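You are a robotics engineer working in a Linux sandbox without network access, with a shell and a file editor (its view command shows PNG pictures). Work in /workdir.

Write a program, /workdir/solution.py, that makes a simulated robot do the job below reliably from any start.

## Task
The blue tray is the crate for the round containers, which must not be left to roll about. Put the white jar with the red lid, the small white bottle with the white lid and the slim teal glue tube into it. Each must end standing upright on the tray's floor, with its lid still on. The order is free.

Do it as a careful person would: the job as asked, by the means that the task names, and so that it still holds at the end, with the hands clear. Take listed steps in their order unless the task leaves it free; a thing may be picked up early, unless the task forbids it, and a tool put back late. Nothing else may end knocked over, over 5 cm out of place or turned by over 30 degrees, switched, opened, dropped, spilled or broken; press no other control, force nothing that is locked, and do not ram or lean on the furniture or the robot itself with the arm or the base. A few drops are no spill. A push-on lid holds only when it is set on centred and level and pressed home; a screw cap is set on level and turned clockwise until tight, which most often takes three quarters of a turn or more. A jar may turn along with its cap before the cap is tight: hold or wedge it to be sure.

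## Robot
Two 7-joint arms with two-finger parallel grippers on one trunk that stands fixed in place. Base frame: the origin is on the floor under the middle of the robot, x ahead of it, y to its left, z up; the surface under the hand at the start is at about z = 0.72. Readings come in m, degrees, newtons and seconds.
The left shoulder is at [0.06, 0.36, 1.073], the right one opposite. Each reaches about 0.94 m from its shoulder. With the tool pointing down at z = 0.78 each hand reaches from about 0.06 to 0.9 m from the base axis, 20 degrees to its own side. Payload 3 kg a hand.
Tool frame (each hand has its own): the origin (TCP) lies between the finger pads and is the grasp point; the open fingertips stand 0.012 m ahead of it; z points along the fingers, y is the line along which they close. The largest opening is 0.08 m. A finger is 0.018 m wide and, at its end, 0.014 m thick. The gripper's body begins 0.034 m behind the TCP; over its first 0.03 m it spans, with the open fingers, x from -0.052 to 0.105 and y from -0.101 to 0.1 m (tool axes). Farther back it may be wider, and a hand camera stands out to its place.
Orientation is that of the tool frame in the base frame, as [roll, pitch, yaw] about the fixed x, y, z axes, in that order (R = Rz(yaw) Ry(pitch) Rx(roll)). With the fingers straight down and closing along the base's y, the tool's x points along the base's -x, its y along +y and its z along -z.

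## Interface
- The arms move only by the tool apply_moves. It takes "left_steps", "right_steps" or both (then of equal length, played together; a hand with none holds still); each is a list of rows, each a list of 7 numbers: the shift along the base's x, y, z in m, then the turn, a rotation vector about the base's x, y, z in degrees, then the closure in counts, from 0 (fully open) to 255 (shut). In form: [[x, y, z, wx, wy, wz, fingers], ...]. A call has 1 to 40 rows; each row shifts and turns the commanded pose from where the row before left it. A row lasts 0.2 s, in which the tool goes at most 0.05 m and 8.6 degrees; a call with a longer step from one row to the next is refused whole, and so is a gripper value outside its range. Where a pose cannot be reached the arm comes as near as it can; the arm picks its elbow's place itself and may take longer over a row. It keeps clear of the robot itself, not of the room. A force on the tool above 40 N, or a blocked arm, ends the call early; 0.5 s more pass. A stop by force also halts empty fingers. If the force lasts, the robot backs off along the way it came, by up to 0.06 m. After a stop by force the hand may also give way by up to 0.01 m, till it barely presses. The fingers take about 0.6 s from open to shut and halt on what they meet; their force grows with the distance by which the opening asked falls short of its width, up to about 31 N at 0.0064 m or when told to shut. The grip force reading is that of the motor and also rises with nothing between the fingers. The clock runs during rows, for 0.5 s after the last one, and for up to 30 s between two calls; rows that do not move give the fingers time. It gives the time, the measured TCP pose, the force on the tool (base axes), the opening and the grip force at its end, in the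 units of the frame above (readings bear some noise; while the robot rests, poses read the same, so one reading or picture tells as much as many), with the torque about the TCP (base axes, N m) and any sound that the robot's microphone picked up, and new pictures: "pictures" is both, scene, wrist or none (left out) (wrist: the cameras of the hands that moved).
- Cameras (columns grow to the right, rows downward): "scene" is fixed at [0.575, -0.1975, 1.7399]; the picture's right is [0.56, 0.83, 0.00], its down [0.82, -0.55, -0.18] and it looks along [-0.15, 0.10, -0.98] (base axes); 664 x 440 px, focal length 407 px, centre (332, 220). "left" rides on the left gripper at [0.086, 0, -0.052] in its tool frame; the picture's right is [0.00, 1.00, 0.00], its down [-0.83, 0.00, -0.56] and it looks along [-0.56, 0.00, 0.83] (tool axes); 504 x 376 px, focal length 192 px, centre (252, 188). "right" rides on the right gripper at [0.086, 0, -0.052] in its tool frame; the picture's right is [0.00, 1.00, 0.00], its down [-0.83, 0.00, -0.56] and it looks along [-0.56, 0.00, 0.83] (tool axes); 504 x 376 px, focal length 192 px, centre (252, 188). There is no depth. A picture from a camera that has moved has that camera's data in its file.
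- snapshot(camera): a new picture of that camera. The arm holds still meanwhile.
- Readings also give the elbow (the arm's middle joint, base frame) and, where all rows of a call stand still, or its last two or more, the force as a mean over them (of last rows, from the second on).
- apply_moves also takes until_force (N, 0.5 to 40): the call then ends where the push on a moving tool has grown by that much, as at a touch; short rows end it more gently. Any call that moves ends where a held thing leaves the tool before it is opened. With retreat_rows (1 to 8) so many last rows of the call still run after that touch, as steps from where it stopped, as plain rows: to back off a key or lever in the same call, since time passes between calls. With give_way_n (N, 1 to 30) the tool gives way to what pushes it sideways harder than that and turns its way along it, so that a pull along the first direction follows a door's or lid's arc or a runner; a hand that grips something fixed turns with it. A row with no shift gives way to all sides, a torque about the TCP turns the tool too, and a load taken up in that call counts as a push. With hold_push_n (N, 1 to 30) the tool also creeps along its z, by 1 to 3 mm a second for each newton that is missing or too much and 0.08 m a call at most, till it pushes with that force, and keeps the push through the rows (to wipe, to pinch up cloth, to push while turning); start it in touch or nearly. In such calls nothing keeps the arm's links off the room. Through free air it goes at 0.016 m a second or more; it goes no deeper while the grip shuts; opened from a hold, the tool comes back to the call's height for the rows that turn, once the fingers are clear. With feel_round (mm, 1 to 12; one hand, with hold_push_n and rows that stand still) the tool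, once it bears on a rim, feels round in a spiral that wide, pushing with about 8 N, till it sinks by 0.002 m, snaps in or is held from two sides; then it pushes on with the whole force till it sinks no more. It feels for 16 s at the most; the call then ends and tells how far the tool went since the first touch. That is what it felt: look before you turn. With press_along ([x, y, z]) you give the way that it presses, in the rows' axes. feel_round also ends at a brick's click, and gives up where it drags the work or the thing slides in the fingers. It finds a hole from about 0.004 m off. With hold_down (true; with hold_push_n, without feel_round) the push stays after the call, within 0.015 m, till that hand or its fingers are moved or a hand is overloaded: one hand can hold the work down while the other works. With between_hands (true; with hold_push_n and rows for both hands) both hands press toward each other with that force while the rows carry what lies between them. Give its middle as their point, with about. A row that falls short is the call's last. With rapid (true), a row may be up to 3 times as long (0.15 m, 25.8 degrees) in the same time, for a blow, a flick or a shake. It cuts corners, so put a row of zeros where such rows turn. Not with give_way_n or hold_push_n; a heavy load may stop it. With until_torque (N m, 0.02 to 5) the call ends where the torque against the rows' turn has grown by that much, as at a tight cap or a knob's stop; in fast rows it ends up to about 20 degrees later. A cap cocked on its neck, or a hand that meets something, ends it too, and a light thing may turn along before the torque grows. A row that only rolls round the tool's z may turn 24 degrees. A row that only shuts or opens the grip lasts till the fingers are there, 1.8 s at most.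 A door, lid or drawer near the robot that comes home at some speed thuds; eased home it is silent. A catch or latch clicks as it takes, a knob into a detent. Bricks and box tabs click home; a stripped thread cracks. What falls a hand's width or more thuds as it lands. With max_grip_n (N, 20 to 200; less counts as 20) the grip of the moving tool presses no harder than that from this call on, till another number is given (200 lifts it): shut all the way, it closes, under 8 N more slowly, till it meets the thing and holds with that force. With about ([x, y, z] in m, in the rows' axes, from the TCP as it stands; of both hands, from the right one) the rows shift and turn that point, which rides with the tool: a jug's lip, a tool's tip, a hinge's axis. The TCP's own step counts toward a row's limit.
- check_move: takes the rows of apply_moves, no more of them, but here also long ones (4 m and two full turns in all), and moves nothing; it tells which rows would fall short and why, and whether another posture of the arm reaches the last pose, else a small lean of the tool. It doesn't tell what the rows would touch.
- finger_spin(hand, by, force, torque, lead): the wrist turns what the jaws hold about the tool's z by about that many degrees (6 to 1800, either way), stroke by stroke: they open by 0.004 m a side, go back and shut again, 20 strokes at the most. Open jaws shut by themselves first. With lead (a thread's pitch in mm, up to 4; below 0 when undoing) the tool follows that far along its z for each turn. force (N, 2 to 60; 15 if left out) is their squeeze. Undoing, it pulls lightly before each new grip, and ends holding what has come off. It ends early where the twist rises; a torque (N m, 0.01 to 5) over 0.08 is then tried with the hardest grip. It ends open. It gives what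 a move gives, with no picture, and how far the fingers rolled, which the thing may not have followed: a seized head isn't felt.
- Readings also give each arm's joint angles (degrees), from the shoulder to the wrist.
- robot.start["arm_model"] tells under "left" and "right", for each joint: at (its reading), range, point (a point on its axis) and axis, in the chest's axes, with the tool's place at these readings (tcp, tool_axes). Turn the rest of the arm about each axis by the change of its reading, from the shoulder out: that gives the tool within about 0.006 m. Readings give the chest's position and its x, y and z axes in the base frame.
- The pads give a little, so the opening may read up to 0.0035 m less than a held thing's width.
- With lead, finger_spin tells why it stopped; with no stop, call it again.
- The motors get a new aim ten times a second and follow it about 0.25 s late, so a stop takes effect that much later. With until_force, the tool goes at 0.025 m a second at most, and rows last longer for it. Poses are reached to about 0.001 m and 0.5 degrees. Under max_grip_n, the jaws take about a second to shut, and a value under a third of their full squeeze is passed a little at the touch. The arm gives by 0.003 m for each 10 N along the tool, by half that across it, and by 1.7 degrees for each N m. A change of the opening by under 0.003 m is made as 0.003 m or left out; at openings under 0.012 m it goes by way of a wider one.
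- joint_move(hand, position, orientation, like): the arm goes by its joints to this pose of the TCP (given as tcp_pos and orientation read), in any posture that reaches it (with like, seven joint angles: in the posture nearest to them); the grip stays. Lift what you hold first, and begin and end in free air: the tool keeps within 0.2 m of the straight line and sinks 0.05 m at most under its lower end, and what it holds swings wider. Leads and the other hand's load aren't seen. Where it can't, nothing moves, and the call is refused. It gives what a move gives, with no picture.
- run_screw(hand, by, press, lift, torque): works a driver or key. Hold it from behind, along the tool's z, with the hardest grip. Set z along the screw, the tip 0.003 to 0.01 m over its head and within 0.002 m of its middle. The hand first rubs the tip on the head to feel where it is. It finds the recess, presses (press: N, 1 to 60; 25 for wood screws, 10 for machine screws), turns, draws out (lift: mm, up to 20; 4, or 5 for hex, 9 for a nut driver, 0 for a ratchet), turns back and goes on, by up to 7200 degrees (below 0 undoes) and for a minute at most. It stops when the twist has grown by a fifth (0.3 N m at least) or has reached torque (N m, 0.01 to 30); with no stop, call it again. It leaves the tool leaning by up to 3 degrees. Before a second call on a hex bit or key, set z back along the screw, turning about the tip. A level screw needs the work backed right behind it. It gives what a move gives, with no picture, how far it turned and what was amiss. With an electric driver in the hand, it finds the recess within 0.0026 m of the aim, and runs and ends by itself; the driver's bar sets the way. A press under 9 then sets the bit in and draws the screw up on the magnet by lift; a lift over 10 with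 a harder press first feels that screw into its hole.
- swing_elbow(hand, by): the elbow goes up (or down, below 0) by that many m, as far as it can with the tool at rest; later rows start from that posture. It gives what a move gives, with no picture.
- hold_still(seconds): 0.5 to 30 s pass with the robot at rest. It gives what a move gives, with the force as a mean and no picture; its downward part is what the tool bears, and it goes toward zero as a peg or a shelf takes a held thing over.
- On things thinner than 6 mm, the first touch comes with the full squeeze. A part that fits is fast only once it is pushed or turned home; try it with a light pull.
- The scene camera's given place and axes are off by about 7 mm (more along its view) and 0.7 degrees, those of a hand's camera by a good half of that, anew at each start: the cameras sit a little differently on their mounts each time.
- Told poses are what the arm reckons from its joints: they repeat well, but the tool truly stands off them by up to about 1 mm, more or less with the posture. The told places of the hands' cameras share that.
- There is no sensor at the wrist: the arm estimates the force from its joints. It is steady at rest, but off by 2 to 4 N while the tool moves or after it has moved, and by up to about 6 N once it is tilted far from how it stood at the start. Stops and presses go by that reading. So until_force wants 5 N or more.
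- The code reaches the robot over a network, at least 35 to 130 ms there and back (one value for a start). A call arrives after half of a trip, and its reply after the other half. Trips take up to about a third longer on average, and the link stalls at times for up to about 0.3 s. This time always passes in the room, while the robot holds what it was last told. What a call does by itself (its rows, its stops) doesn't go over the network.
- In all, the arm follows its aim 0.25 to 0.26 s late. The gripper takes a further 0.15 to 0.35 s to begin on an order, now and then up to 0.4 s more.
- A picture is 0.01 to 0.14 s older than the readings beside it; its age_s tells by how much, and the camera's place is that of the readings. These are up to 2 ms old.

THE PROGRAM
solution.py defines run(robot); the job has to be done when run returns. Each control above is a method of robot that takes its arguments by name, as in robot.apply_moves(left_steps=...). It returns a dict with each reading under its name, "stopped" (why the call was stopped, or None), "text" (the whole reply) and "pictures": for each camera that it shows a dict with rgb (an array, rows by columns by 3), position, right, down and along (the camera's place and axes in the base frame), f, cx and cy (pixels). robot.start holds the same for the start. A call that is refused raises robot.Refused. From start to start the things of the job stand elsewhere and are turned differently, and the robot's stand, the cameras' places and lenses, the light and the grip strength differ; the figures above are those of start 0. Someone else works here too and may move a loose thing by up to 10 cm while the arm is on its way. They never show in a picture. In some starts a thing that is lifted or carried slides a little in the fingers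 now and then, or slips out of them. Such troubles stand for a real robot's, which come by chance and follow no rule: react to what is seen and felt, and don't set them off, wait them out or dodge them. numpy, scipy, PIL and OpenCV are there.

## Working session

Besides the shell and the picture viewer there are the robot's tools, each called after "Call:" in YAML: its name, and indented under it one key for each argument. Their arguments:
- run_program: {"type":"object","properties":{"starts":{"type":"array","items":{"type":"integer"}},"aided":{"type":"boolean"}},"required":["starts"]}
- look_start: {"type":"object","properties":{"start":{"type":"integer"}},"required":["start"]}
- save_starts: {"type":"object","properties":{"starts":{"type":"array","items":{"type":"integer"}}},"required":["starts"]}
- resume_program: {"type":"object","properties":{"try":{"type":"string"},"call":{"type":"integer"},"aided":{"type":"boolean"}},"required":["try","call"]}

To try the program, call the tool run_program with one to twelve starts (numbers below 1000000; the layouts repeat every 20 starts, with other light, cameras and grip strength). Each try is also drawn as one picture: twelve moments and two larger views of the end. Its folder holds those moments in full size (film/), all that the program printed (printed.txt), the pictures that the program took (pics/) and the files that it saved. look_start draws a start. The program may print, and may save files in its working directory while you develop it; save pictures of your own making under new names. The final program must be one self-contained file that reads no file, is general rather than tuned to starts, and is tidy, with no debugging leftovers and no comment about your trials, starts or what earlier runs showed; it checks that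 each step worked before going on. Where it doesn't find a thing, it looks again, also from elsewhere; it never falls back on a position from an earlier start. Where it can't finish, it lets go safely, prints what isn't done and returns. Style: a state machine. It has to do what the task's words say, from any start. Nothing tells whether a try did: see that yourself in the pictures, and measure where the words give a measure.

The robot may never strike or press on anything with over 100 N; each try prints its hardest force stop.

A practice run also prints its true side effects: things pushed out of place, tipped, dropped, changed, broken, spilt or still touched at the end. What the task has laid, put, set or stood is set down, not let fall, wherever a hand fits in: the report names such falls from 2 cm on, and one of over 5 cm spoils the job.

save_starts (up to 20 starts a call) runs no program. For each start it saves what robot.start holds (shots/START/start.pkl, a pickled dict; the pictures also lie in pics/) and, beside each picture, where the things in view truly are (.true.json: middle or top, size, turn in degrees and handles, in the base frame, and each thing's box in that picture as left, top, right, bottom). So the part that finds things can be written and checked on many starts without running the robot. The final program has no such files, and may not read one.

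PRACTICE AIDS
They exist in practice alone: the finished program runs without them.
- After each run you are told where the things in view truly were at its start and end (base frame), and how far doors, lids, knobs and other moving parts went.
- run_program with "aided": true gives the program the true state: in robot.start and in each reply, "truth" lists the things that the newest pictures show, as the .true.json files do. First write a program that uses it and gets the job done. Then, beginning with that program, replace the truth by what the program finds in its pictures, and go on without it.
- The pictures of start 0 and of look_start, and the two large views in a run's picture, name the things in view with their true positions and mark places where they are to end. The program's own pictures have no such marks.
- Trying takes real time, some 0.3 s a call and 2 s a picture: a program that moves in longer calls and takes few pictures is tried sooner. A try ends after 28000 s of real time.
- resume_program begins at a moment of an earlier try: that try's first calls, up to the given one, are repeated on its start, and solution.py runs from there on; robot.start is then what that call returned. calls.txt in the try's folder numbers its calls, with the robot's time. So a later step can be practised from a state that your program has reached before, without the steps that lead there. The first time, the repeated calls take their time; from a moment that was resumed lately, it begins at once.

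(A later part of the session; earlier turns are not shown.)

Call:
run_program:
  starts: [59,60,61,62,63,64]
  aided: true

```text
start 59: the program ran to its end; ended at 187 s after 105 calls; force stops 0; side effects: glue stick bin4 tipped; glue stick bin4 was dropped, not set down; picture: runs/013_start59/film.png
truly, at the start (base frame, m): bead pot middle [0.481, 0.187, 0.754], turned -90.0 degrees; sorting tray top [0.723, -0.145, 0.724], turned 2.0 degrees; pill bottle middle [0.481, 0.037, 0.745], turned -90.0 degrees; glue stick middle [0.511, -0.151, 0.768], turned -102.0 degrees; bead pot lid middle [0.481, 0.187, 0.785], turned -90.0 degrees; clip box middle [0.655, 0.278, 0.733], turned -10.0 degrees; kitchen scale tare button middle [0.664, 0.08, 0.739], slid to -0.0 (shut 0.0, open 0.002); long toy block middle [0.68, 0.36, 0.735], turned -65.0 degrees; kitchen scale middle [0.75, 0.135, 0.729], turned -90.0 degrees; pill bottle lid middle [0.481, 0.037, 0.767], turned -90.0 degrees; checker board middle [0.825, 0.35, 0.725], turned -86.0 degrees; CAL button middle [0.972, 0.23, 0.771], slid to -0.0 (shut 0.0, open 0.002); CLR button middle [0.972, 0.18, 0.771], slid to -0.0 (shut 0.0, open 0.002); SCAN button middle [0.972, 0.28, 0.771], slid to -0.0 (shut 0.0, open 0.002); sorting tray middle [0.723, -0.145, 0.74], turned 2.0 degrees; console power switch middle [0.981, 0.105, 0.792], turned to -22.0 degrees (shut -22.0, open 22.0)
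truly, at the end (base frame, m): bead pot middle [0.702, -0.105, 0.758], turned -138.0 degrees; sorting tray top [0.723, -0.145, 0.724], turned 2.0 degrees; pill bottle middle [0.753, -0.181, 0.749], turned -169.0 degrees; glue stick middle [0.69, -0.196, 0.737], turned -43.0 degrees; bead pot lid middle [0.702, -0.105, 0.789], turned -138.0 degrees
truly, parts that move: kitchen scale tare button slides from 0 (shut) to 2 (open) mm: -0 at the start, -0 to -0 on the way, -0 at the end; CAL button slides from 0 (shut) to 2 (open) mm: -0 at the start, -0 to -0 on the way, -0 at the end; CLR button slides from 0 (shut) to 2 (open) mm: -0 at the start, -0 to -0 on the way, -0 at the end; SCAN button slides from 0 (shut) to 2 (open) mm: -0 at the start, -0 to -0 on the way, -0 at the end; console power switch turns from -22 (shut) to 22 (open) degrees: -22 at the start, -22 to -22 on the way, -22 at the end
carry was interrupted: the glue tube has left the fingers
Not done: the glue tube was not seen standing in the tray.

start 60: the program ran to its end; ended at 170 s after 101 calls; force stops 0; side effects: glue stick bin4 tipped; glue stick bin4 was dropped, not set down; picture: runs/013_start60/film.png
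truly, at the start (base frame, m): bead pot middle [0.431, 0.087, 0.754], turned -90.0 degrees; sorting tray top [0.621, -0.219, 0.724], turned -68.0 degrees; pill bottle middle [0.431, -0.063, 0.745], turned -90.0 degrees; glue stick middle [0.302, -0.222, 0.768], turned 74.0 degrees; bead pot lid middle [0.431, 0.087, 0.785], turned -90.0 degrees; pill bottle lid middle [0.431, -0.063, 0.767], turned -90.0 degrees; kitchen scale tare button middle [0.614, -0.02, 0.739], slid to -0.0 (shut 0.0, open 0.002); clip box middle [0.605, 0.178, 0.733], turned -10.0 degrees; kitchen scale middle [0.7, 0.035, 0.729], turned -90.0 degrees; long toy block middle [0.63, 0.26, 0.735], turned -65.0 degrees; sorting tray middle [0.621, -0.219, 0.74], turned -68.0 degrees; checker board middle [0.775, 0.25, 0.725], turned -86.0 degrees
truly, at the end (base frame, m): bead pot middle [0.669, -0.193, 0.758], turned -90.0 degrees; sorting tray top [0.621, -0.219, 0.724], turned -68.0 degrees; pill bottle middle [0.553, -0.243, 0.749], turned -49.0 degrees; glue stick middle [0.648, -0.282, 0.736], turned -81.0 degrees; pill bottle lid middle [0.553, -0.243, 0.771], turned -49.0 degrees; bead pot lid middle [0.669, -0.193, 0.789], turned -90.0 degrees; sorting tray middle [0.621, -0.219, 0.74], turned -68.0 degrees
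truly, parts that move: kitchen scale tare button slides from 0 (shut) to 2 (open) mm: -0 at the start, -0 to -0 on the way, -0 at the end; CLR button slides from 0 (shut) to 2 (open) mm: -0 at the start, -0 to -0 on the way, -0 at the end; CAL button slides from 0 (shut) to 2 (open) mm: -0 at the start, -0 to -0 on the way, -0 at the end
carry was interrupted: the glue tube has left the fingers
Not done: the glue tube was not seen standing in the tray.

start 61: the program ran to its end; ended at 373 s after 222 calls; force stops 0; side effects: none; picture: runs/013_start61/film.png
truly, at the start (base frame, m): bead pot middle [0.381, 0.087, 0.754], turned -90.0 degrees; sorting tray top [0.625, -0.203, 0.724], turned -99.0 degrees; pill bottle middle [0.381, -0.063, 0.745], turned -90.0 degrees; glue stick middle [0.447, -0.004, 0.768], turned -18.0 degrees; bead pot lid middle [0.381, 0.087, 0.785], turned -90.0 degrees; clip box middle [0.555, 0.178, 0.733], turned -10.0 degrees; kitchen scale tare button middle [0.564, -0.02, 0.739], slid to -0.0 (shut 0.0, open 0.002); kitchen scale middle [0.65, 0.035, 0.729], turned -90.0 degrees; pill bottle lid middle [0.381, -0.063, 0.767], turned -90.0 degrees; long toy block middle [0.58, 0.26, 0.735], turned -65.0 degrees; sorting tray middle [0.625, -0.203, 0.74], turned -99.0 degrees; checker board middle [0.725, 0.25, 0.725], turned -86.0 degrees; CLR button middle [0.872, 0.08, 0.771], slid to -0.0 (shut 0.0, open 0.002); CAL button middle [0.872, 0.13, 0.771], slid to -0.0 (shut 0.0, open 0.002); console power switch middle [0.881, 0.005, 0.792], turned to -22.0 degrees (shut -22.0, open 22.0); SCAN button middle [0.872, 0.18, 0.771], slid to -0.0 (shut 0.0, open 0.002)
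truly, at the end (base frame, m): bead pot middle [0.679, -0.21, 0.758], turned -44.0 degrees; sorting tray top [0.625, -0.203, 0.724], turned -99.0 degrees; pill bottle middle [0.555, -0.189, 0.749], turned -174.0 degrees; glue stick middle [0.602, -0.231, 0.772], turned -36.0 degrees; pill bottle lid middle [0.555, -0.189, 0.771], turned -174.0 degrees; bead pot lid middle [0.679, -0.21, 0.789], turned -44.0 degrees; sorting tray middle [0.625, -0.203, 0.74], turned -99.0 degrees; kitchen scale tare button middle [0.564, -0.02, 0.739], slid to -0.0 (shut 0.0, open 0.002)
truly, parts that move: kitchen scale tare button slides from 0 (shut) to 2 (open) mm: -0 at the start, -0 to -0 on the way, -0 at the end; CLR button slides from 0 (shut) to 2 (open) mm: -0 at the start, -0 to -0 on the way, -0 at the end; CAL button slides from 0 (shut) to 2 (open) mm: -0 at the start, -0 to -0 on the way, -0 at the end; console power switch turns from -22 (shut) to 22 (open) degrees: -22 at the start, -22 to -22 on the way, -22 at the end; SCAN button slides from 0 (shut) to 2 (open) mm: -0 at the start, -0 to -0 on the way, -0 at the end
carry was interrupted: the bottle has left the fingers
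lift was interrupted: stopped in row 5 (right hand): the held thing left the tool; the commanded pose is now the measured one
Done: all three containers stand in the tray.

start 62: the program ran to its end; ended at 414 s after 258 calls; force stops 0; side effects: none; picture: runs/013_start62/film.png
truly, at the start (base frame, m): bead pot middle [0.481, 0.187, 0.754], turned -90.0 degrees; sorting tray top [0.67, -0.123, 0.724], turned -164.0 degrees; pill bottle middle [0.481, 0.037, 0.745], turned -90.0 degrees; glue stick middle [0.538, 0.068, 0.768], turned -43.0 degrees; bead pot lid middle [0.481, 0.187, 0.785], turned -90.0 degrees; sorting tray middle [0.67, -0.123, 0.74], turned -164.0 degrees; pill bottle lid middle [0.481, 0.037, 0.767], turned -90.0 degrees; clip box middle [0.655, 0.278, 0.733], turned -10.0 degrees; kitchen scale tare button middle [0.664, 0.08, 0.739], slid to -0.0 (shut 0.0, open 0.002); long toy block middle [0.68, 0.36, 0.735], turned -65.0 degrees; kitchen scale middle [0.75, 0.135, 0.729], turned -90.0 degrees; checker board middle [0.825, 0.35, 0.725], turned -86.0 degrees
truly, at the end (base frame, m): bead pot middle [0.705, -0.147, 0.758], turned -87.0 degrees; sorting tray top [0.67, -0.123, 0.724], turned -164.0 degrees; pill bottle middle [0.607, -0.096, 0.749], turned -66.0 degrees; glue stick middle [0.699, -0.05, 0.772], turned -64.0 degrees; pill bottle lid middle [0.607, -0.096, 0.771], turned -66.0 degrees; bead pot lid middle [0.705, -0.147, 0.789], turned -87.0 degrees
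truly, parts that move: kitchen scale tare button slides from 0 (shut) to 2 (open) mm: -0 at the start, -0 to -0 on the way, -0 at the end; console power switch turns from -22 (shut) to 22 (open) degrees: -22 at the start, -22 to -22 on the way, -22 at the end; CLR button slides from 0 (shut) to 2 (open) mm: -0 at the start, -0 to -0 on the way, -0 at the end; CAL button slides from 0 (shut) to 2 (open) mm: -0 at the start, -0 to -0 on the way, -0 at the end
carry was interrupted: the jar has left the fingers
grasp was interrupted: the grip is not as wide as the bottle
grasp was interrupted: the grip is not as wide as the bottle
grasp was interrupted: the grip is not as wide as the bottle
Done: all three containers stand in the tray.

start 63: the program ran to its end; ended at 209 s after 117 calls; force stops 0; side effects: none; picture: runs/013_start63/film.png
truly, at the start (base frame, m): bead pot middle [0.481, 0.087, 0.754], turned -90.0 degrees; sorting tray top [0.805, -0.244, 0.724], turned -88.0 degrees; pill bottle middle [0.481, -0.063, 0.745], turned -90.0 degrees; glue stick middle [0.577, -0.118, 0.768], turned -13.0 degrees; bead pot lid middle [0.481, 0.087, 0.785], turned -90.0 degrees; pill bottle lid middle [0.481, -0.063, 0.767], turned -90.0 degrees; kitchen scale tare button middle [0.664, -0.02, 0.739], slid to -0.0 (shut 0.0, open 0.002); clip box middle [0.655, 0.178, 0.733], turned -10.0 degrees; kitchen scale middle [0.75, 0.035, 0.729], turned -90.0 degrees; long toy block middle [0.68, 0.26, 0.735], turned -65.0 degrees; sorting tray middle [0.805, -0.244, 0.74], turned -88.0 degrees
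truly, at the end (base frame, m): bead pot middle [0.838, -0.25, 0.758], turned -72.0 degrees; sorting tray top [0.805, -0.244, 0.724], turned -88.0 degrees; pill bottle middle [0.731, -0.251, 0.749], turned -71.0 degrees; glue stick middle [0.777, -0.193, 0.772], turned -47.0 degrees; pill bottle lid middle [0.731, -0.251, 0.771], turned -71.0 degrees
truly, parts that move: kitchen scale tare button slides from 0 (shut) to 2 (open) mm: -0 at the start, -0 to -0 on the way, -0 at the end; console power switch turns from -22 (shut) to 22 (open) degrees: -22 at the start, -22 to -22 on the way, -22 at the end; CLR button slides from 0 (shut) to 2 (open) mm: -0 at the start, -0 to -0 on the way, -0 at the end; CAL button slides from 0 (shut) to 2 (open) mm: -0 at the start, -0 to -0 on the way, -0 at the end; SCAN button slides from 0 (shut) to 2 (open) mm: -0 at the start, -0 to -0 on the way, -0 at the end
carry was interrupted: the arm fell short
survey was interrupted: the arm fell short
Done: all three containers stand in the tray.

start 64: the program ran to its end; ended at 184 s after 102 calls; force stops 0; side effects: glue stick bin4 tipped; glue stick bin4 was dropped, not set down; picture: runs/013_start64/film.png
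truly, at the start (base frame, m): bead pot middle [0.431, 0.137, 0.754], turned -90.0 degrees; sorting tray top [0.591, -0.176, 0.724], turned 171.0 degrees; pill bottle middle [0.431, -0.013, 0.745], turned -90.0 degrees; glue stick middle [0.405, 0.033, 0.768], turned -85.0 degrees; bead pot lid middle [0.431, 0.137, 0.785], turned -90.0 degrees; kitchen scale tare button middle [0.614, 0.03, 0.739], slid to -0.0 (shut 0.0, open 0.002); clip box middle [0.605, 0.228, 0.733], turned -10.0 degrees; pill bottle lid middle [0.431, -0.013, 0.767], turned -90.0 degrees; kitchen scale middle [0.7, 0.085, 0.729], turned -90.0 degrees; sorting tray middle [0.591, -0.176, 0.74], turned 171.0 degrees; long toy block middle [0.63, 0.31, 0.735], turned -65.0 degrees; checker board middle [0.775, 0.3, 0.725], turned -86.0 degrees; CLR button middle [0.922, 0.13, 0.771], slid to -0.0 (shut 0.0, open 0.002); CAL button middle [0.922, 0.18, 0.771], slid to -0.0 (shut 0.0, open 0.002); console power switch middle [0.931, 0.055, 0.792], turned to -22.0 degrees (shut -22.0, open 22.0); SCAN button middle [0.922, 0.23, 0.771], slid to -0.0 (shut 0.0, open 0.002)
truly, at the end (base frame, m): bead pot middle [0.612, -0.207, 0.758], turned -94.0 degrees; sorting tray top [0.592, -0.176, 0.724], turned 170.0 degrees; pill bottle middle [0.553, -0.155, 0.749], turned -73.0 degrees; glue stick middle [0.631, -0.092, 0.737], turned 100.0 degrees; bead pot lid middle [0.612, -0.207, 0.789], turned -94.0 degrees; pill bottle lid middle [0.553, -0.155, 0.771], turned -73.0 degrees; sorting tray middle [0.592, -0.176, 0.74], turned 170.0 degrees
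truly, parts that move: kitchen scale tare button slides from 0 (shut) to 2 (open) mm: -0 at the start, -0 to -0 on the way, -0 at the end; CLR button slides from 0 (shut) to 2 (open) mm: -0 at the start, -0 to -0 on the way, -0 at the end; CAL button slides from 0 (shut) to 2 (open) mm: -0 at the start, -0 to -0 on the way, -0 at the end; console power switch turns from -22 (shut) to 22 (open) degrees: -22 at the start, -22 to -22 on the way, -22 at the end; SCAN button slides from 0 (shut) to 2 (open) mm: -0 at the start, -0 to -0 on the way, -0 at the end
carry was interrupted: the glue tube has left the fingers
Not done: the glue tube was not seen standing in the tray.
```

```bash
cd /workdir && wc -l dev/main.py && sed -n 1,330p dev/main.py
```

```text
982 dev/main.py
"""Stands the jar, the glue tube and the small bottle upright in the blue tray.

The right arm does the work. Its hand camera finds the things by fitting their outlines to the
colours in the pictures, and a state machine (Job) moves one container at a time.
"""
import itertools
from collections import Counter
from dataclasses import dataclass
from enum import Enum, auto

import cv2
import numpy as np
from scipy.ndimage import percentile_filter
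from scipy.optimize import differential_evolution, minimize
from scipy.spatial.transform import Rotation

UP = np.array([0.0, 0.0, 1.0])
CIRCLE = np.array([[np.cos(a), np.sin(a)] for a in np.arange(24) * np.pi / 12])
CORNERS = np.array([[1, 1], [-1, 1], [-1, -1], [1, -1]])

BENCH_Z = 0.72
FLOOR_Z, RIM_Z = BENCH_Z + 0.004, BENCH_Z + 0.040
TRAY_FLOOR, TRAY_RIM = np.array([0.089, 0.114]), np.array([0.100, 0.125])    # half sizes

SHOULDER, REACH = np.array([0.06, -0.36]), 0.795    # in plan, with the fingers pointing down
WRIST_RANGE, WRIST_LIMIT = np.radians([100, 135])   # easy and utmost, either way from the bearing
RIGHTING_YAW = np.radians(-70)                      # a yaw at which the hand can tilt far both ways
FULL_OPENING = 0.08
PAD_MARK = np.array([0.0035, 0.0, 0.013])           # midway between the pads' tips, in tool axes
TRAVEL_Z = BENCH_Z + 0.17
LEFT_REST, RIGHT_REST = (0.33, 0.50, 1.08), (0.40, -0.30, 1.05)
LOOKOUTS = ((0.38, -0.16, 1.03), (0.38, 0.02, 1.03), (0.46, 0.16, 0.98), (0.54, 0.04, 0.98),
            (0.52, -0.14, 0.98), (0.44, -0.28, 0.98), (0.30, -0.20, 1.00), (0.28, -0.04, 1.00),
            (0.32, 0.14, 1.00))

WHITE, RED, TEAL, BLUE, BENCH, SEEN = range(6)      # the layers of a View
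FOUND = 0.55                                        # the least match that counts as a sighting
LEAST_ROOM = 0.003                                  # the least clearance that a move may have
MOST_TRIES, MOST_SURVEYS, MOST_TROUBLES = 20, 60, 25


# ---------------------------------------------------------------- the things

@dataclass(frozen=True)
class Kind:
    """A container: its body and its lid as (height, radius) rings above its foot."""
    name: str
    body: tuple
    lid: tuple
    lid_colour: int
    lid_weight: float    # the lid's share in recognising it

    @property
    def radius(self):
        return max(radius for _, radius in self.body + self.lid)

    @property
    def height(self):
        return self.lid[-1][0]

    @property
    def grip(self):
        """The height of the deepest grip that keeps the palm off the lid."""
        return self.height - 0.027

    @property
    def narrow_opening(self):
        return 2 * self.radius + 0.014

    @property
    def lean(self):
        """How far the hand leans in taking it from the side, so that it can be stood on its foot."""
        return np.radians(30 if self.height < 0.06 else 20)


KINDS = (
    Kind('jar', ((0, .027), (.004, .030), (.046, .030), (.055, .026)),
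         ((.055, .0263), (.0695, .0263), (.071, .025)), RED, 0.5),
    Kind('glue tube', ((0, .0115), (.060, .0118)),
         ((.060, .0123), (.094, .0123), (.097, .010)), TEAL, 0.8),
    Kind('bottle', ((0, .016), (.003, .0185), (.030, .0185), (.037, .0155)),
         ((.037, .016), (.053, .0155)), WHITE, 0.0),
)


def direction(angle):
    return np.array([np.cos(angle), np.sin(angle), 0.0])


def turned(points, angle):
    """The plan of points in the axes of a frame that is turned by angle."""
    x, y = points[..., 0], points[..., 1]
    return np.stack([x * np.cos(angle) + y * np.sin(angle),
                     y * np.cos(angle) - x * np.sin(angle)], axis=-1)


def at_height(points, z):
    plan = np.asarray(points, float)[..., :2]
    return np.concatenate([plan, np.full_like(plan[..., :1], z)], axis=-1)


def plan_distance(a, b):
    return np.linalg.norm(a[..., :2] - b[..., :2], axis=-1)


@dataclass
class Container:
    kind: Kind
    foot: np.ndarray
    axis: np.ndarray

    @property
    def upright(self):
        return self.axis[2] > 0.95

    @property
    def lying(self):
        return abs(self.axis[2]) < 0.5

    @property
    def middle(self):
        return self.at(self.kind.height / 2)

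    @property
    def bottom(self):
        return self.shell()[:, 2].min()

    @property
    def grip_point(self):
        if self.lying:
            return self.at(0.58 * self.kind.height) + 0.005 * UP
        return self.at(self.kind.grip if self.upright else 0.012)

    def at(self, height):
        return self.foot + height * self.axis

    def moved(self, shift, turn=np.eye(3)):
        return Container(self.kind, turn @ self.foot + shift, turn @ self.axis)

    def shell(self, part=None, grow=0.0):
        """Points on the surface of a part (by default of the whole), grown all round."""
        rings = np.array(part or self.kind.body + self.kind.lid, float)
        rings[:, 0] += grow * np.sign(rings[:, 0] - rings[:, 0].mean())
        rings[:, 1] += grow
        x, y, z = self.axis * np.copysign(1, self.axis[2])
        across = np.array([[1 - x * x / (1 + z), -x * y / (1 + z), -x],
                           [-x * y / (1 + z), 1 - y * y / (1 + z), -y]])
        points = rings[:, :1, None] * self.axis + rings[:, 1:, None] * (CIRCLE @ across)
        return self.foot + points.reshape(-1, 3)

    def balls(self):
        """Centres and radius of a row of balls that stands in for it as an obstacle."""
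        kind = self.kind
        heights = np.linspace(kind.radius / 2, kind.height - kind.radius / 2, 5)
        return self.foot[..., None, :] + heights[:, None] * self.axis, kind.radius


@dataclass
class Tray:
    centre: np.ndarray
    yaw: float

    def room(self, points):
        """How far the points lie inside the edge of its floor."""
        return np.min(TRAY_FLOOR - np.abs(turned(points[..., :2] - self.centre, self.yaw)), axis=-1)

    def holds(self, thing):
        return thing.upright and self.room(thing.foot) > 0

    def place(self, local, z):
        return at_height(turned(local, -self.yaw) + self.centre, z)

    def shell(self, grow=0.0):
        rounded = CIRCLE[::2] * (0.012 + grow)
        return np.vstack([self.place((CORNERS[:, None] * (half - 0.012) + rounded).reshape(-1, 2), z)
                          for half, z in ((TRAY_RIM, RIM_Z), (TRAY_FLOOR + 0.002, BENCH_Z))])

    def balls(self):
        """Centres and radius of a ring of balls that stands in for its rim."""
        corners = CORNERS * (TRAY_RIM - 0.002)
        sides = np.linspace(corners, np.roll(corners, 1, axis=0), 12, endpoint=False)
        return self.place(sides.reshape(-1, 2), RIM_Z - 0.004), 0.005


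@dataclass
class Bench:
    """The near right corner of the bench, whose two edges bound the work."""
    corner: np.ndarray
    yaw: float

    def room(self, points):
        """How far the points lie inside those edges."""
        return np.min(turned(points[..., :2] - self.corner, self.yaw), axis=-1)


# ---------------------------------------------------------------- seeing

def tool_pose(reply, hand='right'):
    turn = Rotation.from_euler('xyz', reply[hand + '_orientation'], degrees=True)
    return np.array(reply[hand + '_tcp_pos']), turn.as_matrix()


def chroma(rgb):
    """The log ratios of red and of blue to green, which shading leaves alone."""
    level = np.log(cv2.GaussianBlur(rgb.astype(np.float32), (0, 0), 1.0) + 4)
    return level[..., [0, 2]] - level[..., [1]]


def bounce_tint(r, b):
    """How much yellower the bench makes its own shade, as a smooth field of blue chroma."""
    shade = np.where((np.abs(r) < 0.08) & (np.abs(b) < 0.08), b, 0)
    coarse = np.minimum(cv2.resize(shade, None, fx=1 / 8, fy=1 / 8, interpolation=cv2.INTER_AREA), 0)
    return cv2.resize(cv2.GaussianBlur(percentile_filter(coarse, 20, 17), (0, 0), 2), b.shape[::-1])


class View:
    """A picture of the right hand's camera as layers of evidence for colours, from -1 to 1."""

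    def __init__(self, reply, bench_tint=0.0, mount_error=np.zeros(3)):
        picture = reply['pictures']['right']
        self.rgb = picture['rgb']
        self.tcp, self.tool = tool_pose(reply)
        self.gap = reply['right_finger_gap']
        self.origin = np.array(picture['position']) + self.tool @ mount_error
        self.axes = np.column_stack([picture['right'], picture['down'], picture['along']])
        self.f, self.centre = picture['f'], np.array([picture['cx'], picture['cy']]) - 0.5

        r, b = np.moveaxis(chroma(self.rgb) - bench_tint, 2, 0)
        b = b - bounce_tint(r, b)
        white = np.minimum.reduce([(b - .024) / .025, (.3 - b) / .1, (.2 - np.abs(r + .03)) / .1])
        red = np.minimum((r - .4) / .2, (b + .35) / .1)
        teal = np.minimum((-r - .24) / .12, (.3 - b) / .08)
        blue = np.minimum((b - .3) / .1, (-r - .15) / .1)
        bare = np.minimum((.025 - np.abs(b)) / .01, (.06 - np.abs(r)) / .02)
        bench = np.maximum(bare, np.minimum(blue, 0))    # the tray says nothing of what is under it
        self.layers = np.float32(np.clip(np.dstack([white, red, teal, blue, bench, np.ones_like(r)]), -1, 1))

        self.layers[int(self.centre[1] + 0.77 * self.f):] = 0    # the palm
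        for side in (-1, 1):
            finger = [(x, side * (self.gap / 2 + y), z) for x in (-.011, .011)
                      for y, z in ((0, .013), (.016, .013), (0, -.012), (.012, -.036), (.042, -.036))]
            self.hide(self.tcp + finger @ self.tool.T)

    def project(self, points):
        local = (points - self.origin) @ self.axes
        return np.float32(local[..., :2] / np.maximum(local[..., 2:], 0.01) * self.f + self.centre)

    def on_ray(self, point, z):
        """The point at height z that lines up with point in the picture."""
        return self.origin + (point - self.origin) * (z - self.origin[2]) / (point[2] - self.origin[2])

    def outline(self, points):
        return cv2.convexHull(self.project(points))[:, 0]

    def hide(self, points):
        """Discards the evidence within the outline of something that is accounted for."""
        mask = np.zeros(self.layers.shape[:2], np.uint8)
        cv2.fillConvexPoly(mask, np.int32(np.round(self.outline(points))), 1)
        self.layers[mask > 0] = 0
        self.row_sums = np.cumsum(np.pad(self.layers, ((0, 0), (1, 0), (0, 0))), axis=1)

    def sums(self, points):
        """The sum of each layer within the outline of points."""
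        ring = self.outline(points)
        ring = np.roll(ring, -ring[:, 1].argmin(), axis=0)
        last = ring[:, 1].argmax()
        top, bottom = np.clip(ring[[0, last], 1], 0, len(self.layers) - 1)
        rows = top + (bottom - top) * (np.arange(48) + 0.5) / 48
        sides = ring[:last + 1], np.vstack([ring[:1], ring[:last - 1:-1]])
        columns = np.sort([np.interp(rows, side[:, 1], side[:, 0]) for side in sides], axis=0)
        left, right = cv2.remap(self.row_sums, np.float32(columns + 0.5), np.float32([rows, rows]),
                                cv2.INTER_LINEAR, borderMode=cv2.BORDER_REPLICATE)
        return (right - left).mean(axis=0) * (bottom - top)

    def share_seen(self, points):
        return self.sums(points)[SEEN] / max(cv2.contourArea(self.outline(points)), 1)

    def patches(self, layer, radius, z, allowed):
        """The allowed places at height z that best show a patch of that colour and size."""
        cell = 0.005
        grid = at_height(np.dstack(np.meshgrid(np.arange(0.1, 1.0, cell), np.arange(-0.6, 0.6, cell))), z)
        plan = cv2.remap(self.layers[..., layer] + self.layers[..., SEEN], self.project(grid), None,
                         cv2.INTER_LINEAR)
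        inner, outer = (cv2.GaussianBlur(plan, (0, 0), k * radius / cell) for k in (0.6, 1.6))
        patch = inner - outer
        peak = (patch == cv2.dilate(patch, np.ones((5, 5)))) & (patch > 0.1) & allowed(grid)
        return grid[peak][np.argsort(-patch[peak])[:10]]


def find_mount_error(views):
    """How far the camera sits off its told place, in tool axes, from where it sees the open pads."""
    view, zoom, reach = views[0], 4, 35
    bright = np.float32(np.max([each.rgb.max(axis=2) for each in views], axis=0))
    bright = cv2.GaussianBlur(bright, (0, 0), 0.7)
    rays = []
    for side in (-1, 1):
        pad = view.tcp + view.tool @ (0, side * (view.gap / 2 + 0.005), 0)
        u, v = np.int32(view.project(pad)) - reach
        window = cv2.resize(bright[v:v + 2 * reach, u:u + 2 * reach], None, fx=zoom, fy=zoom)
        black, behind = np.percentile(window, [5, 75])
        dark = cv2.morphologyEx(np.uint8(window < 0.65 * black + 0.35 * behind), cv2.MORPH_OPEN,
                                np.ones((4 * zoom + 1,) * 2))
        blobs = cv2.connectedComponentsWithStats(dark)[2][1:]
        if not len(blobs):
            return None
        left, top, width, _, _ = blobs[blobs[:, 4].argmax()] / zoom
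        tip = np.array([u + left + (width if side < 0 else 0), v + top]) - 0.5
        rays.append(view.tool.T @ view.axes @ np.append((tip - view.centre) / view.f, 1))
    span = rays[1] - rays[0]
    to_mark = np.mean(rays, axis=0) * view.gap / span[1]
    error = PAD_MARK - to_mark - view.tool.T @ (view.origin - view.tcp)
    return error if np.linalg.norm(error) < 0.022 and abs(span[0]) < 0.015 else None


def climb(score, start, step):
    """The local maximum of score near start, as (value, place)."""
    simplex = np.vstack([start, start + step * np.eye(len(start))])
    result = minimize(lambda place: -score(place), start, method='Nelder-Mead',
                      options={'initial_simplex': simplex, 'xatol': 2e-4, 'fatol': np.inf})
    return -result.fun, result.x


def best_of(fits):
    return max(fits, key=lambda fit: fit[0], default=(-1, None))


def contrast(inside, around, layer):
    """How much more of a colour lies inside an outline than round it, from -1 to 1."""
    least = 5 + 0.1 * abs(inside[SEEN] + around[SEEN])
    within, without = (np.clip(sums[layer] / max(sums[SEEN], least), -1, 1) for sums in (inside, around))
```

```bash
cd /workdir && sed -n 330,660p dev/main.py
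```

```text
    within, without = (np.clip(sums[layer] / max(sums[SEEN], least), -1, 1) for sums in (inside, around))
    return (within - without) / 2


def container_match(view, thing):
    """How well the view shows that container there, from -1 to 1."""
    kind = thing.kind
    whole = view.sums(thing.shell())
    around = view.sums(thing.shell(grow=0.006)) - whole
    match = contrast(whole, around, WHITE)
    if kind.lid_weight:
        lid_in_front = (view.origin - thing.at(kind.lid[0][0])) @ thing.axis > 0
        lid = view.sums(thing.shell(kind.lid)) if lid_in_front else whole - view.sums(thing.shell(kind.body))
        around_lid = view.sums(thing.shell(kind.lid, grow=0.006)) - lid
        match = kind.lid_weight * contrast(lid, around_lid, kind.lid_colour) \
            + (1 - kind.lid_weight) * contrast(whole - lid, around, WHITE)
    return match * min(1, view.share_seen(thing.shell()) / 0.6)


def find_container(views, kind, bench, tray, region, any_way_up):
    """The pose in a region (middle, radius) where all the views best show that kind: (match, container).

    A place is that of the container's middle, with a third number for its heading if it lies.
    """
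    def resting(place, sign):
        lies = len(place) == 3
        axis = sign * (direction(place[2] / kind.height) if lies else UP)
        z = (FLOOR_Z if tray.room(place) > 0 else BENCH_Z) + (kind.radius if lies else kind.height / 2)
        return Container(kind, at_height(place, z) - axis * kind.height / 2, axis)

    def score(place, sign=1):
        return np.mean([container_match(view, resting(place, sign)) for view in views])

    def within(places, margin=0.04):
        return (bench.room(places) > -0.03 - margin) & (plan_distance(places, region[0]) < region[1] + margin)

    def fits(places, signs):
        for place in sorted(places, key=lambda place: score(place, signs[0]), reverse=True)[:3]:
            for sign in signs:
                match, fitted = climb(lambda place: score(place, sign), place, 0.005)
                if within(fitted, 0):
                    yield match, resting(fitted, sign)

    mark = (kind.lid[0][0] * bool(kind.lid_weight) + kind.height) / 2    # height of its colour patch
    patches = views[-1].patches(kind.lid_colour, kind.radius, BENCH_Z + mark, within)
    lying = [at_height(views[-1].on_ray(patch, BENCH_Z + kind.radius)
                       - direction(heading) * (mark - kind.height / 2 + off), heading * kind.height)
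             for patch in patches for heading in np.arange(8) * np.pi / 4 for off in (-0.015, 0, 0.015)]
    found = [*fits(patches[:, :2], [1]), *fits(lying, [1, -1])]
    if any_way_up:
        bases = views[-1].patches(WHITE, kind.radius, BENCH_Z + 0.7 * kind.height, within)
        found += [(match - 0.025, thing) for match, thing in fits(bases[:, :2], [-1])]
    return best_of(found)


def stands_there(view, thing):
    """Whether a view from close by still shows the container in its place."""
    match, shift = climb(lambda shift: container_match(view, thing.moved(at_height(shift, 0))), np.zeros(2), 0.004)
    return match > 0.6 * FOUND and np.linalg.norm(shift) < 0.008


def find_slide(view, thing):
    """How far the held container has slid down from where it was gripped: (match, distance)."""
    return best_of((container_match(view, thing.moved(-slide * UP)), slide)
                   for slide in np.arange(-0.004, 0.045, 0.001))


def tray_match(view, tray):
    inside = view.sums(tray.shell())
    return contrast(inside, view.sums(tray.shell(grow=0.015)) - inside, BLUE)


def tray_at(place):
    """The tray at a place whose third number is a tenth of its yaw."""
    return Tray(place[:2], place[2] / 0.1)


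def find_tray(views, bench):
    """The place where all the views best show the tray: (match, tray)."""
    def score(place):
        tray = tray_at(place)
        return np.mean([tray_match(view, tray) * min(1, view.share_seen(tray.shell()) / 0.3) for view in views])

    patches = views[-1].patches(BLUE, 0.08, RIM_Z, lambda places: bench.room(places) > -0.08)
    fits = [climb(score, at_height(patch, yaw * 0.1), 0.02)
            for patch in patches[:2] for yaw in np.arange(4) * np.pi / 4]
    return best_of((match, tray_at(place)) for match, place in fits if bench.room(place) > 0)


def tray_is_there(view, tray):
    """Whether the view shows the tray there, and not clearly better at a place nearby."""
    best, _ = climb(lambda place: tray_match(view, tray_at(place)), at_height(tray.centre, tray.yaw * 0.1), 0.01)
    return tray_match(view, tray) > max(FOUND, best - 0.2)


def find_bench_tint(views):
    """The chroma of the bench, from views of the surface under the hand."""
    grid = np.dstack(np.meshgrid(np.linspace(0.38, 0.52, 30), np.linspace(-0.18, 0.18, 60)))
    samples = [cv2.remap(chroma(view.rgb), view.project(at_height(grid, BENCH_Z)), None, cv2.INTER_LINEAR)
               for view in views]
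    return np.median(samples, axis=(0, 1, 2))


def find_bench(view):
    """The corner that takes in most of the bench's colour and least else."""
    def score(place):
        near, right, skew = place
        plan = [(near, right), (0.65, right + skew * (0.65 - near) / 0.3),
                (0.65, 0.2), (near - skew * (0.2 - right) / 0.3, 0.2)]
        return view.sums(at_height(plan, BENCH_Z))[BENCH]

    place = np.array([0.35, -0.15, 0.0])
    for step in (-0.05, 0.01):
        _, place = climb(score, place, step)
    return Bench(place[:2], np.arctan(place[2] / 0.3))


# ---------------------------------------------------------------- planning

@dataclass
class Pose:
    """A pose of the tool. At yaw 0 its camera is nearest the robot; tilt raises the camera."""
    tcp: np.ndarray
    yaw: float = 0.0
    tilt: float = 0.0

    @staticmethod
    def of(tcp, tool):
        yaw = np.arctan2(-tool[0, 1], tool[1, 1])
        return Pose(tcp, bearing(tcp) + twist_at(tcp, yaw), np.arctan2(tool[2, 0], -tool[2, 2]))

    @property
    def tool(self):
        return Rotation.from_euler('yz', [self.tilt, self.yaw]).as_matrix() * (-1, 1, -1)

    def at_height(self, z):
        return Pose(at_height(self.tcp, z), self.yaw, self.tilt)

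    def shifted(self, shift):
        return Pose(self.tcp + shift, self.yaw, self.tilt)


def bearing(points):
    """The direction from the shoulder to the points, which is the wrist's easiest yaw."""
    return np.arctan2(points[..., 1] - SHOULDER[1], points[..., 0] - SHOULDER[0])


def twist_at(point, yaw):
    """How far that yaw has the wrist turned from its easiest at that point."""
    return (yaw - bearing(point) + np.pi) % (2 * np.pi) - np.pi


def hand_room(pose, opening, obstacle):
    """The hand's clearance from an obstacle. The pose may hold arrays of places and yaws."""
    centres, radius = obstacle.balls()
    offset = centres - pose.tcp[..., None, :]
    ahead, y = np.moveaxis(turned(offset, np.asarray(pose.yaw)[..., None]), -1, 0)
    x = offset[..., 2] * np.sin(pose.tilt) - ahead * np.cos(pose.tilt)
    z = -offset[..., 2] * np.cos(pose.tilt) - ahead * np.sin(pose.tilt)
    boxes = ((-.010, .010, opening / 2 + .016, -.005, .012),    # x range, half width and z range of
             (-.012, .012, opening / 2 + .028, -.020, -.005),   # fingertips, fingers, links and palm
             (-.014, .014, opening / 2 + .044, -.034, -.020),
             (-.052, .105, .101, -.350, -.034))
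    distances = [np.sqrt((x - np.clip(x, x0, x1)) ** 2 + (y - np.clip(y, -half, half)) ** 2
                         + (z - np.clip(z, z0, z1)) ** 2).min(axis=-1) for x0, x1, half, z0, z1 in boxes]
    return np.min(distances, axis=0) - radius


def risk(rooms):
    """A cost that grows steeply as any of the clearances shrinks."""
    return sum(np.exp(np.minimum(-room / 0.008, 30)) for room in rooms)


def plan_grasp(thing, obstacles):
    """The grasp of a standing container with most room for the hand: (cost, room, pose)."""
    poses = Pose(thing.grip_point, bearing(thing.foot) + np.linspace(-WRIST_RANGE, WRIST_RANGE, 21))
    rooms = [hand_room(poses, FULL_OPENING, obstacle) for obstacle in obstacles]
    costs = risk(rooms) + 0.03 * poses.yaw ** 2
    best = costs.argmin()
    return costs[best], np.min(rooms, axis=0)[best], Pose(poses.tcp, poses.yaw[best])


def fallen_moves(thing, obstacles):
    """Ways to deal with a fallen container, best first, as (grasp, opening, yaw and tilt at release).

    The first way for a lying one stands it up. All others lay it down so that this can follow.
    """
    lean, easiest = thing.kind.lean, bearing(thing.middle)
    heading = np.arctan2(thing.axis[1], thing.axis[0])
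    if thing.lying:
        ways = [(heading + np.pi, -lean, (RIGHTING_YAW, np.pi / 2 - lean)),
                (heading + np.pi, 0.0, (RIGHTING_YAW, 0.0)),
                (heading, 0.0, (RIGHTING_YAW + np.pi, 0.0))]
    else:
        ways = [(easiest + twist, -np.pi / 4, (RIGHTING_YAW, np.pi / 4)) for twist in (0, -0.8, 0.8, -1.6, 1.6)]
    for yaw, tilt, release in ways:
        twist = twist_at(thing.middle, yaw)
        grasp = Pose(thing.grip_point, easiest + twist, tilt)
        for opening in (min(FULL_OPENING, 2 * thing.kind.radius + 0.03), thing.kind.narrow_opening):
            if abs(twist) < WRIST_LIMIT and min(hand_room(grasp, opening, each) for each in obstacles) > 0:
                yield grasp, opening, release
                break


def bench_spots(kind, bench, obstacles, views):
    """Bare places on the bench with room to stand that kind up, best first."""
    grid = np.dstack(np.meshgrid(np.arange(0.08, 0.32, 0.03), np.arange(0.08, 0.45, 0.03))).reshape(-1, 2)
    spots = at_height(turned(grid, -bench.yaw) + bench.corner, BENCH_Z)
    rooms = [hand_room(Pose(spots + kind.radius * UP, RIGHTING_YAW, tilt), FULL_OPENING, obstacle) - 0.01
             for tilt in (-kind.lean, np.pi / 2 - kind.lean) for obstacle in obstacles]
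    sums = np.array([sum(view.sums(spot + at_height(0.11 * CIRCLE, 0)) for view in views) for spot in spots])
    costs = risk(rooms) - sums[:, BENCH] / (sums[:, SEEN] + 100)
    usable = (np.min(rooms, axis=0) > 0) & (np.abs(twist_at(spots, RIGHTING_YAW)) < WRIST_LIMIT - 0.2)
    return spots[usable][np.argsort(costs[usable])]


def spot_rooms(thing, yaw, tray, bench, others):
    """The clearances that matter in standing a container in the tray with the hand at that yaw."""
    kind = thing.kind
    pose = Pose(thing.at(kind.grip), yaw)
    far_side = np.sort(tray.place(CORNERS * TRAY_RIM, RIM_Z)[:, 0])[2:].mean()
    palm_front = thing.foot[..., 0] + 0.052 * np.abs(np.cos(yaw)) + 0.101 * np.abs(np.sin(yaw))
    rooms = [tray.room(thing.foot) - kind.radius,
             bench.room(thing.foot) - 0.005,    # an overhanging tray must not be pressed on
             REACH + 0.01 - plan_distance(thing.foot, SHOULDER),
             far_side + 0.02 - palm_front]      # what stands beyond the tray is not mapped
    rooms += [hand_room(pose, kind.narrow_opening, obstacle) for obstacle in [tray] + others]
    rooms += [plan_distance(other.balls()[0], thing.foot[..., None, :]).min(axis=-1)
              - kind.radius - other.kind.radius for other in others]
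    return rooms


def plan_spots(kinds, tray, bench, others):
    """Spots for standing the kinds in the tray in that order: (cost, room, the first spot)."""
    def spots(values):
        for kind, (u, v, twist) in zip(kinds, np.split(values, len(kinds))):
            foot = tray.place(np.stack([u, v], axis=-1) * (TRAY_FLOOR - kind.radius), FLOOR_Z)
            yield Container(kind, foot, UP), bearing(foot) + twist * WRIST_RANGE

    def rooms(values):
        standing = list(others)
        for thing, yaw in spots(values):
            yield from spot_rooms(thing, yaw, tray, bench, standing)
            standing.append(thing)

    def cost(values):
        return risk(rooms(values)) + sum(0.03 * yaw ** 2 for _, yaw in spots(values))

    result = differential_evolution(cost, [(-1, 1)] * 3 * len(kinds), maxiter=120, tol=0.02, seed=0,
                                    polish=False, updating='deferred', vectorized=True)
    first, yaw = next(spots(result.x))
    return result.fun, min(rooms(result.x)), Pose(first.foot, yaw)


# ---------------------------------------------------------------- moving

class Interrupted(Exception):
    """A move did not end as it should."""


class Arm:
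    """The right arm, moved along straight lines."""

    def __init__(self, robot):
        self.robot, self.reply, self.closure = robot, robot.start, 0

    @property
    def pose(self):
        return Pose.of(*tool_pose(self.reply))

    @property
    def gap(self):
        return self.reply['right_finger_gap']

    def rows(self, target, step, hand='right'):
        tcp, tool = tool_pose(self.reply, hand)
        start = Pose.of(tcp, tool)
        turn = np.array([target.yaw - start.yaw, target.tilt - start.tilt])
        count = int(max(np.linalg.norm(target.tcp - tcp) / step, np.linalg.norm(turn) / np.radians(7))) + 1
        rows = []
        for share in np.arange(1, count + 1) / count:
            before, tool = tool, Pose(tcp, *((start.yaw, start.tilt) + share * turn)).tool
            twist = Rotation.from_matrix(tool @ before.T).as_rotvec(degrees=True)
            rows.append([*map(float, (target.tcp - tcp) / count), *map(float, twist), self.closure])
        return rows

    def play(self, rows, **options):
        """Plays the rows and tells why they were stopped, if they were."""
        for first in range(0, len(rows), 40):
            self.reply = self.robot.apply_moves(right_steps=rows[first:first + 40], **options)
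            if self.reply['stopped']:
                return self.reply['stopped']
        return None

    def park_left(self):
        self.reply = self.robot.apply_moves(left_steps=self.rows(Pose(np.array(LEFT_REST)), 0.04, 'left'))

    def move(self, target, step=0.04, within=0.004):
        """Goes to the target through free air, and corrects once if it ends farther off than within."""
        for _ in range(2):
            stopped = self.play(self.rows(target, step))
            if stopped:
                raise Interrupted(stopped)
            miss = np.linalg.norm(self.pose.tcp - target.tcp)
            if miss < within:
                return
        if miss > 2 * within + 0.002:
            raise Interrupted('the arm fell short')

    def reaches(self, target):
        return 'fall short' not in self.robot.check_move(right_steps=self.rows(target, 0.1))['text']

    def rise(self, z=TRAVEL_Z, step=0.025):
        if self.pose.tcp[2] < z - 0.005:
            self.move(self.pose.at_height(z), step, within=0.01)

    def feel(self, target, step):
        """Creeps to the target and tells whether something stopped it on the way."""
        return bool(self.play(self.rows(target, step), until_force=6))

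    def set_opening(self, opening):
        self.closure = int(round(255 * (1 - opening / FULL_OPENING)))
        self.play([[0.0] * 6 + [self.closure]] * 2)

    def picture(self):
        self.play([[0.0] * 6 + [self.closure]], pictures='wrist')
        return self.reply


# ---------------------------------------------------------------- the job
```

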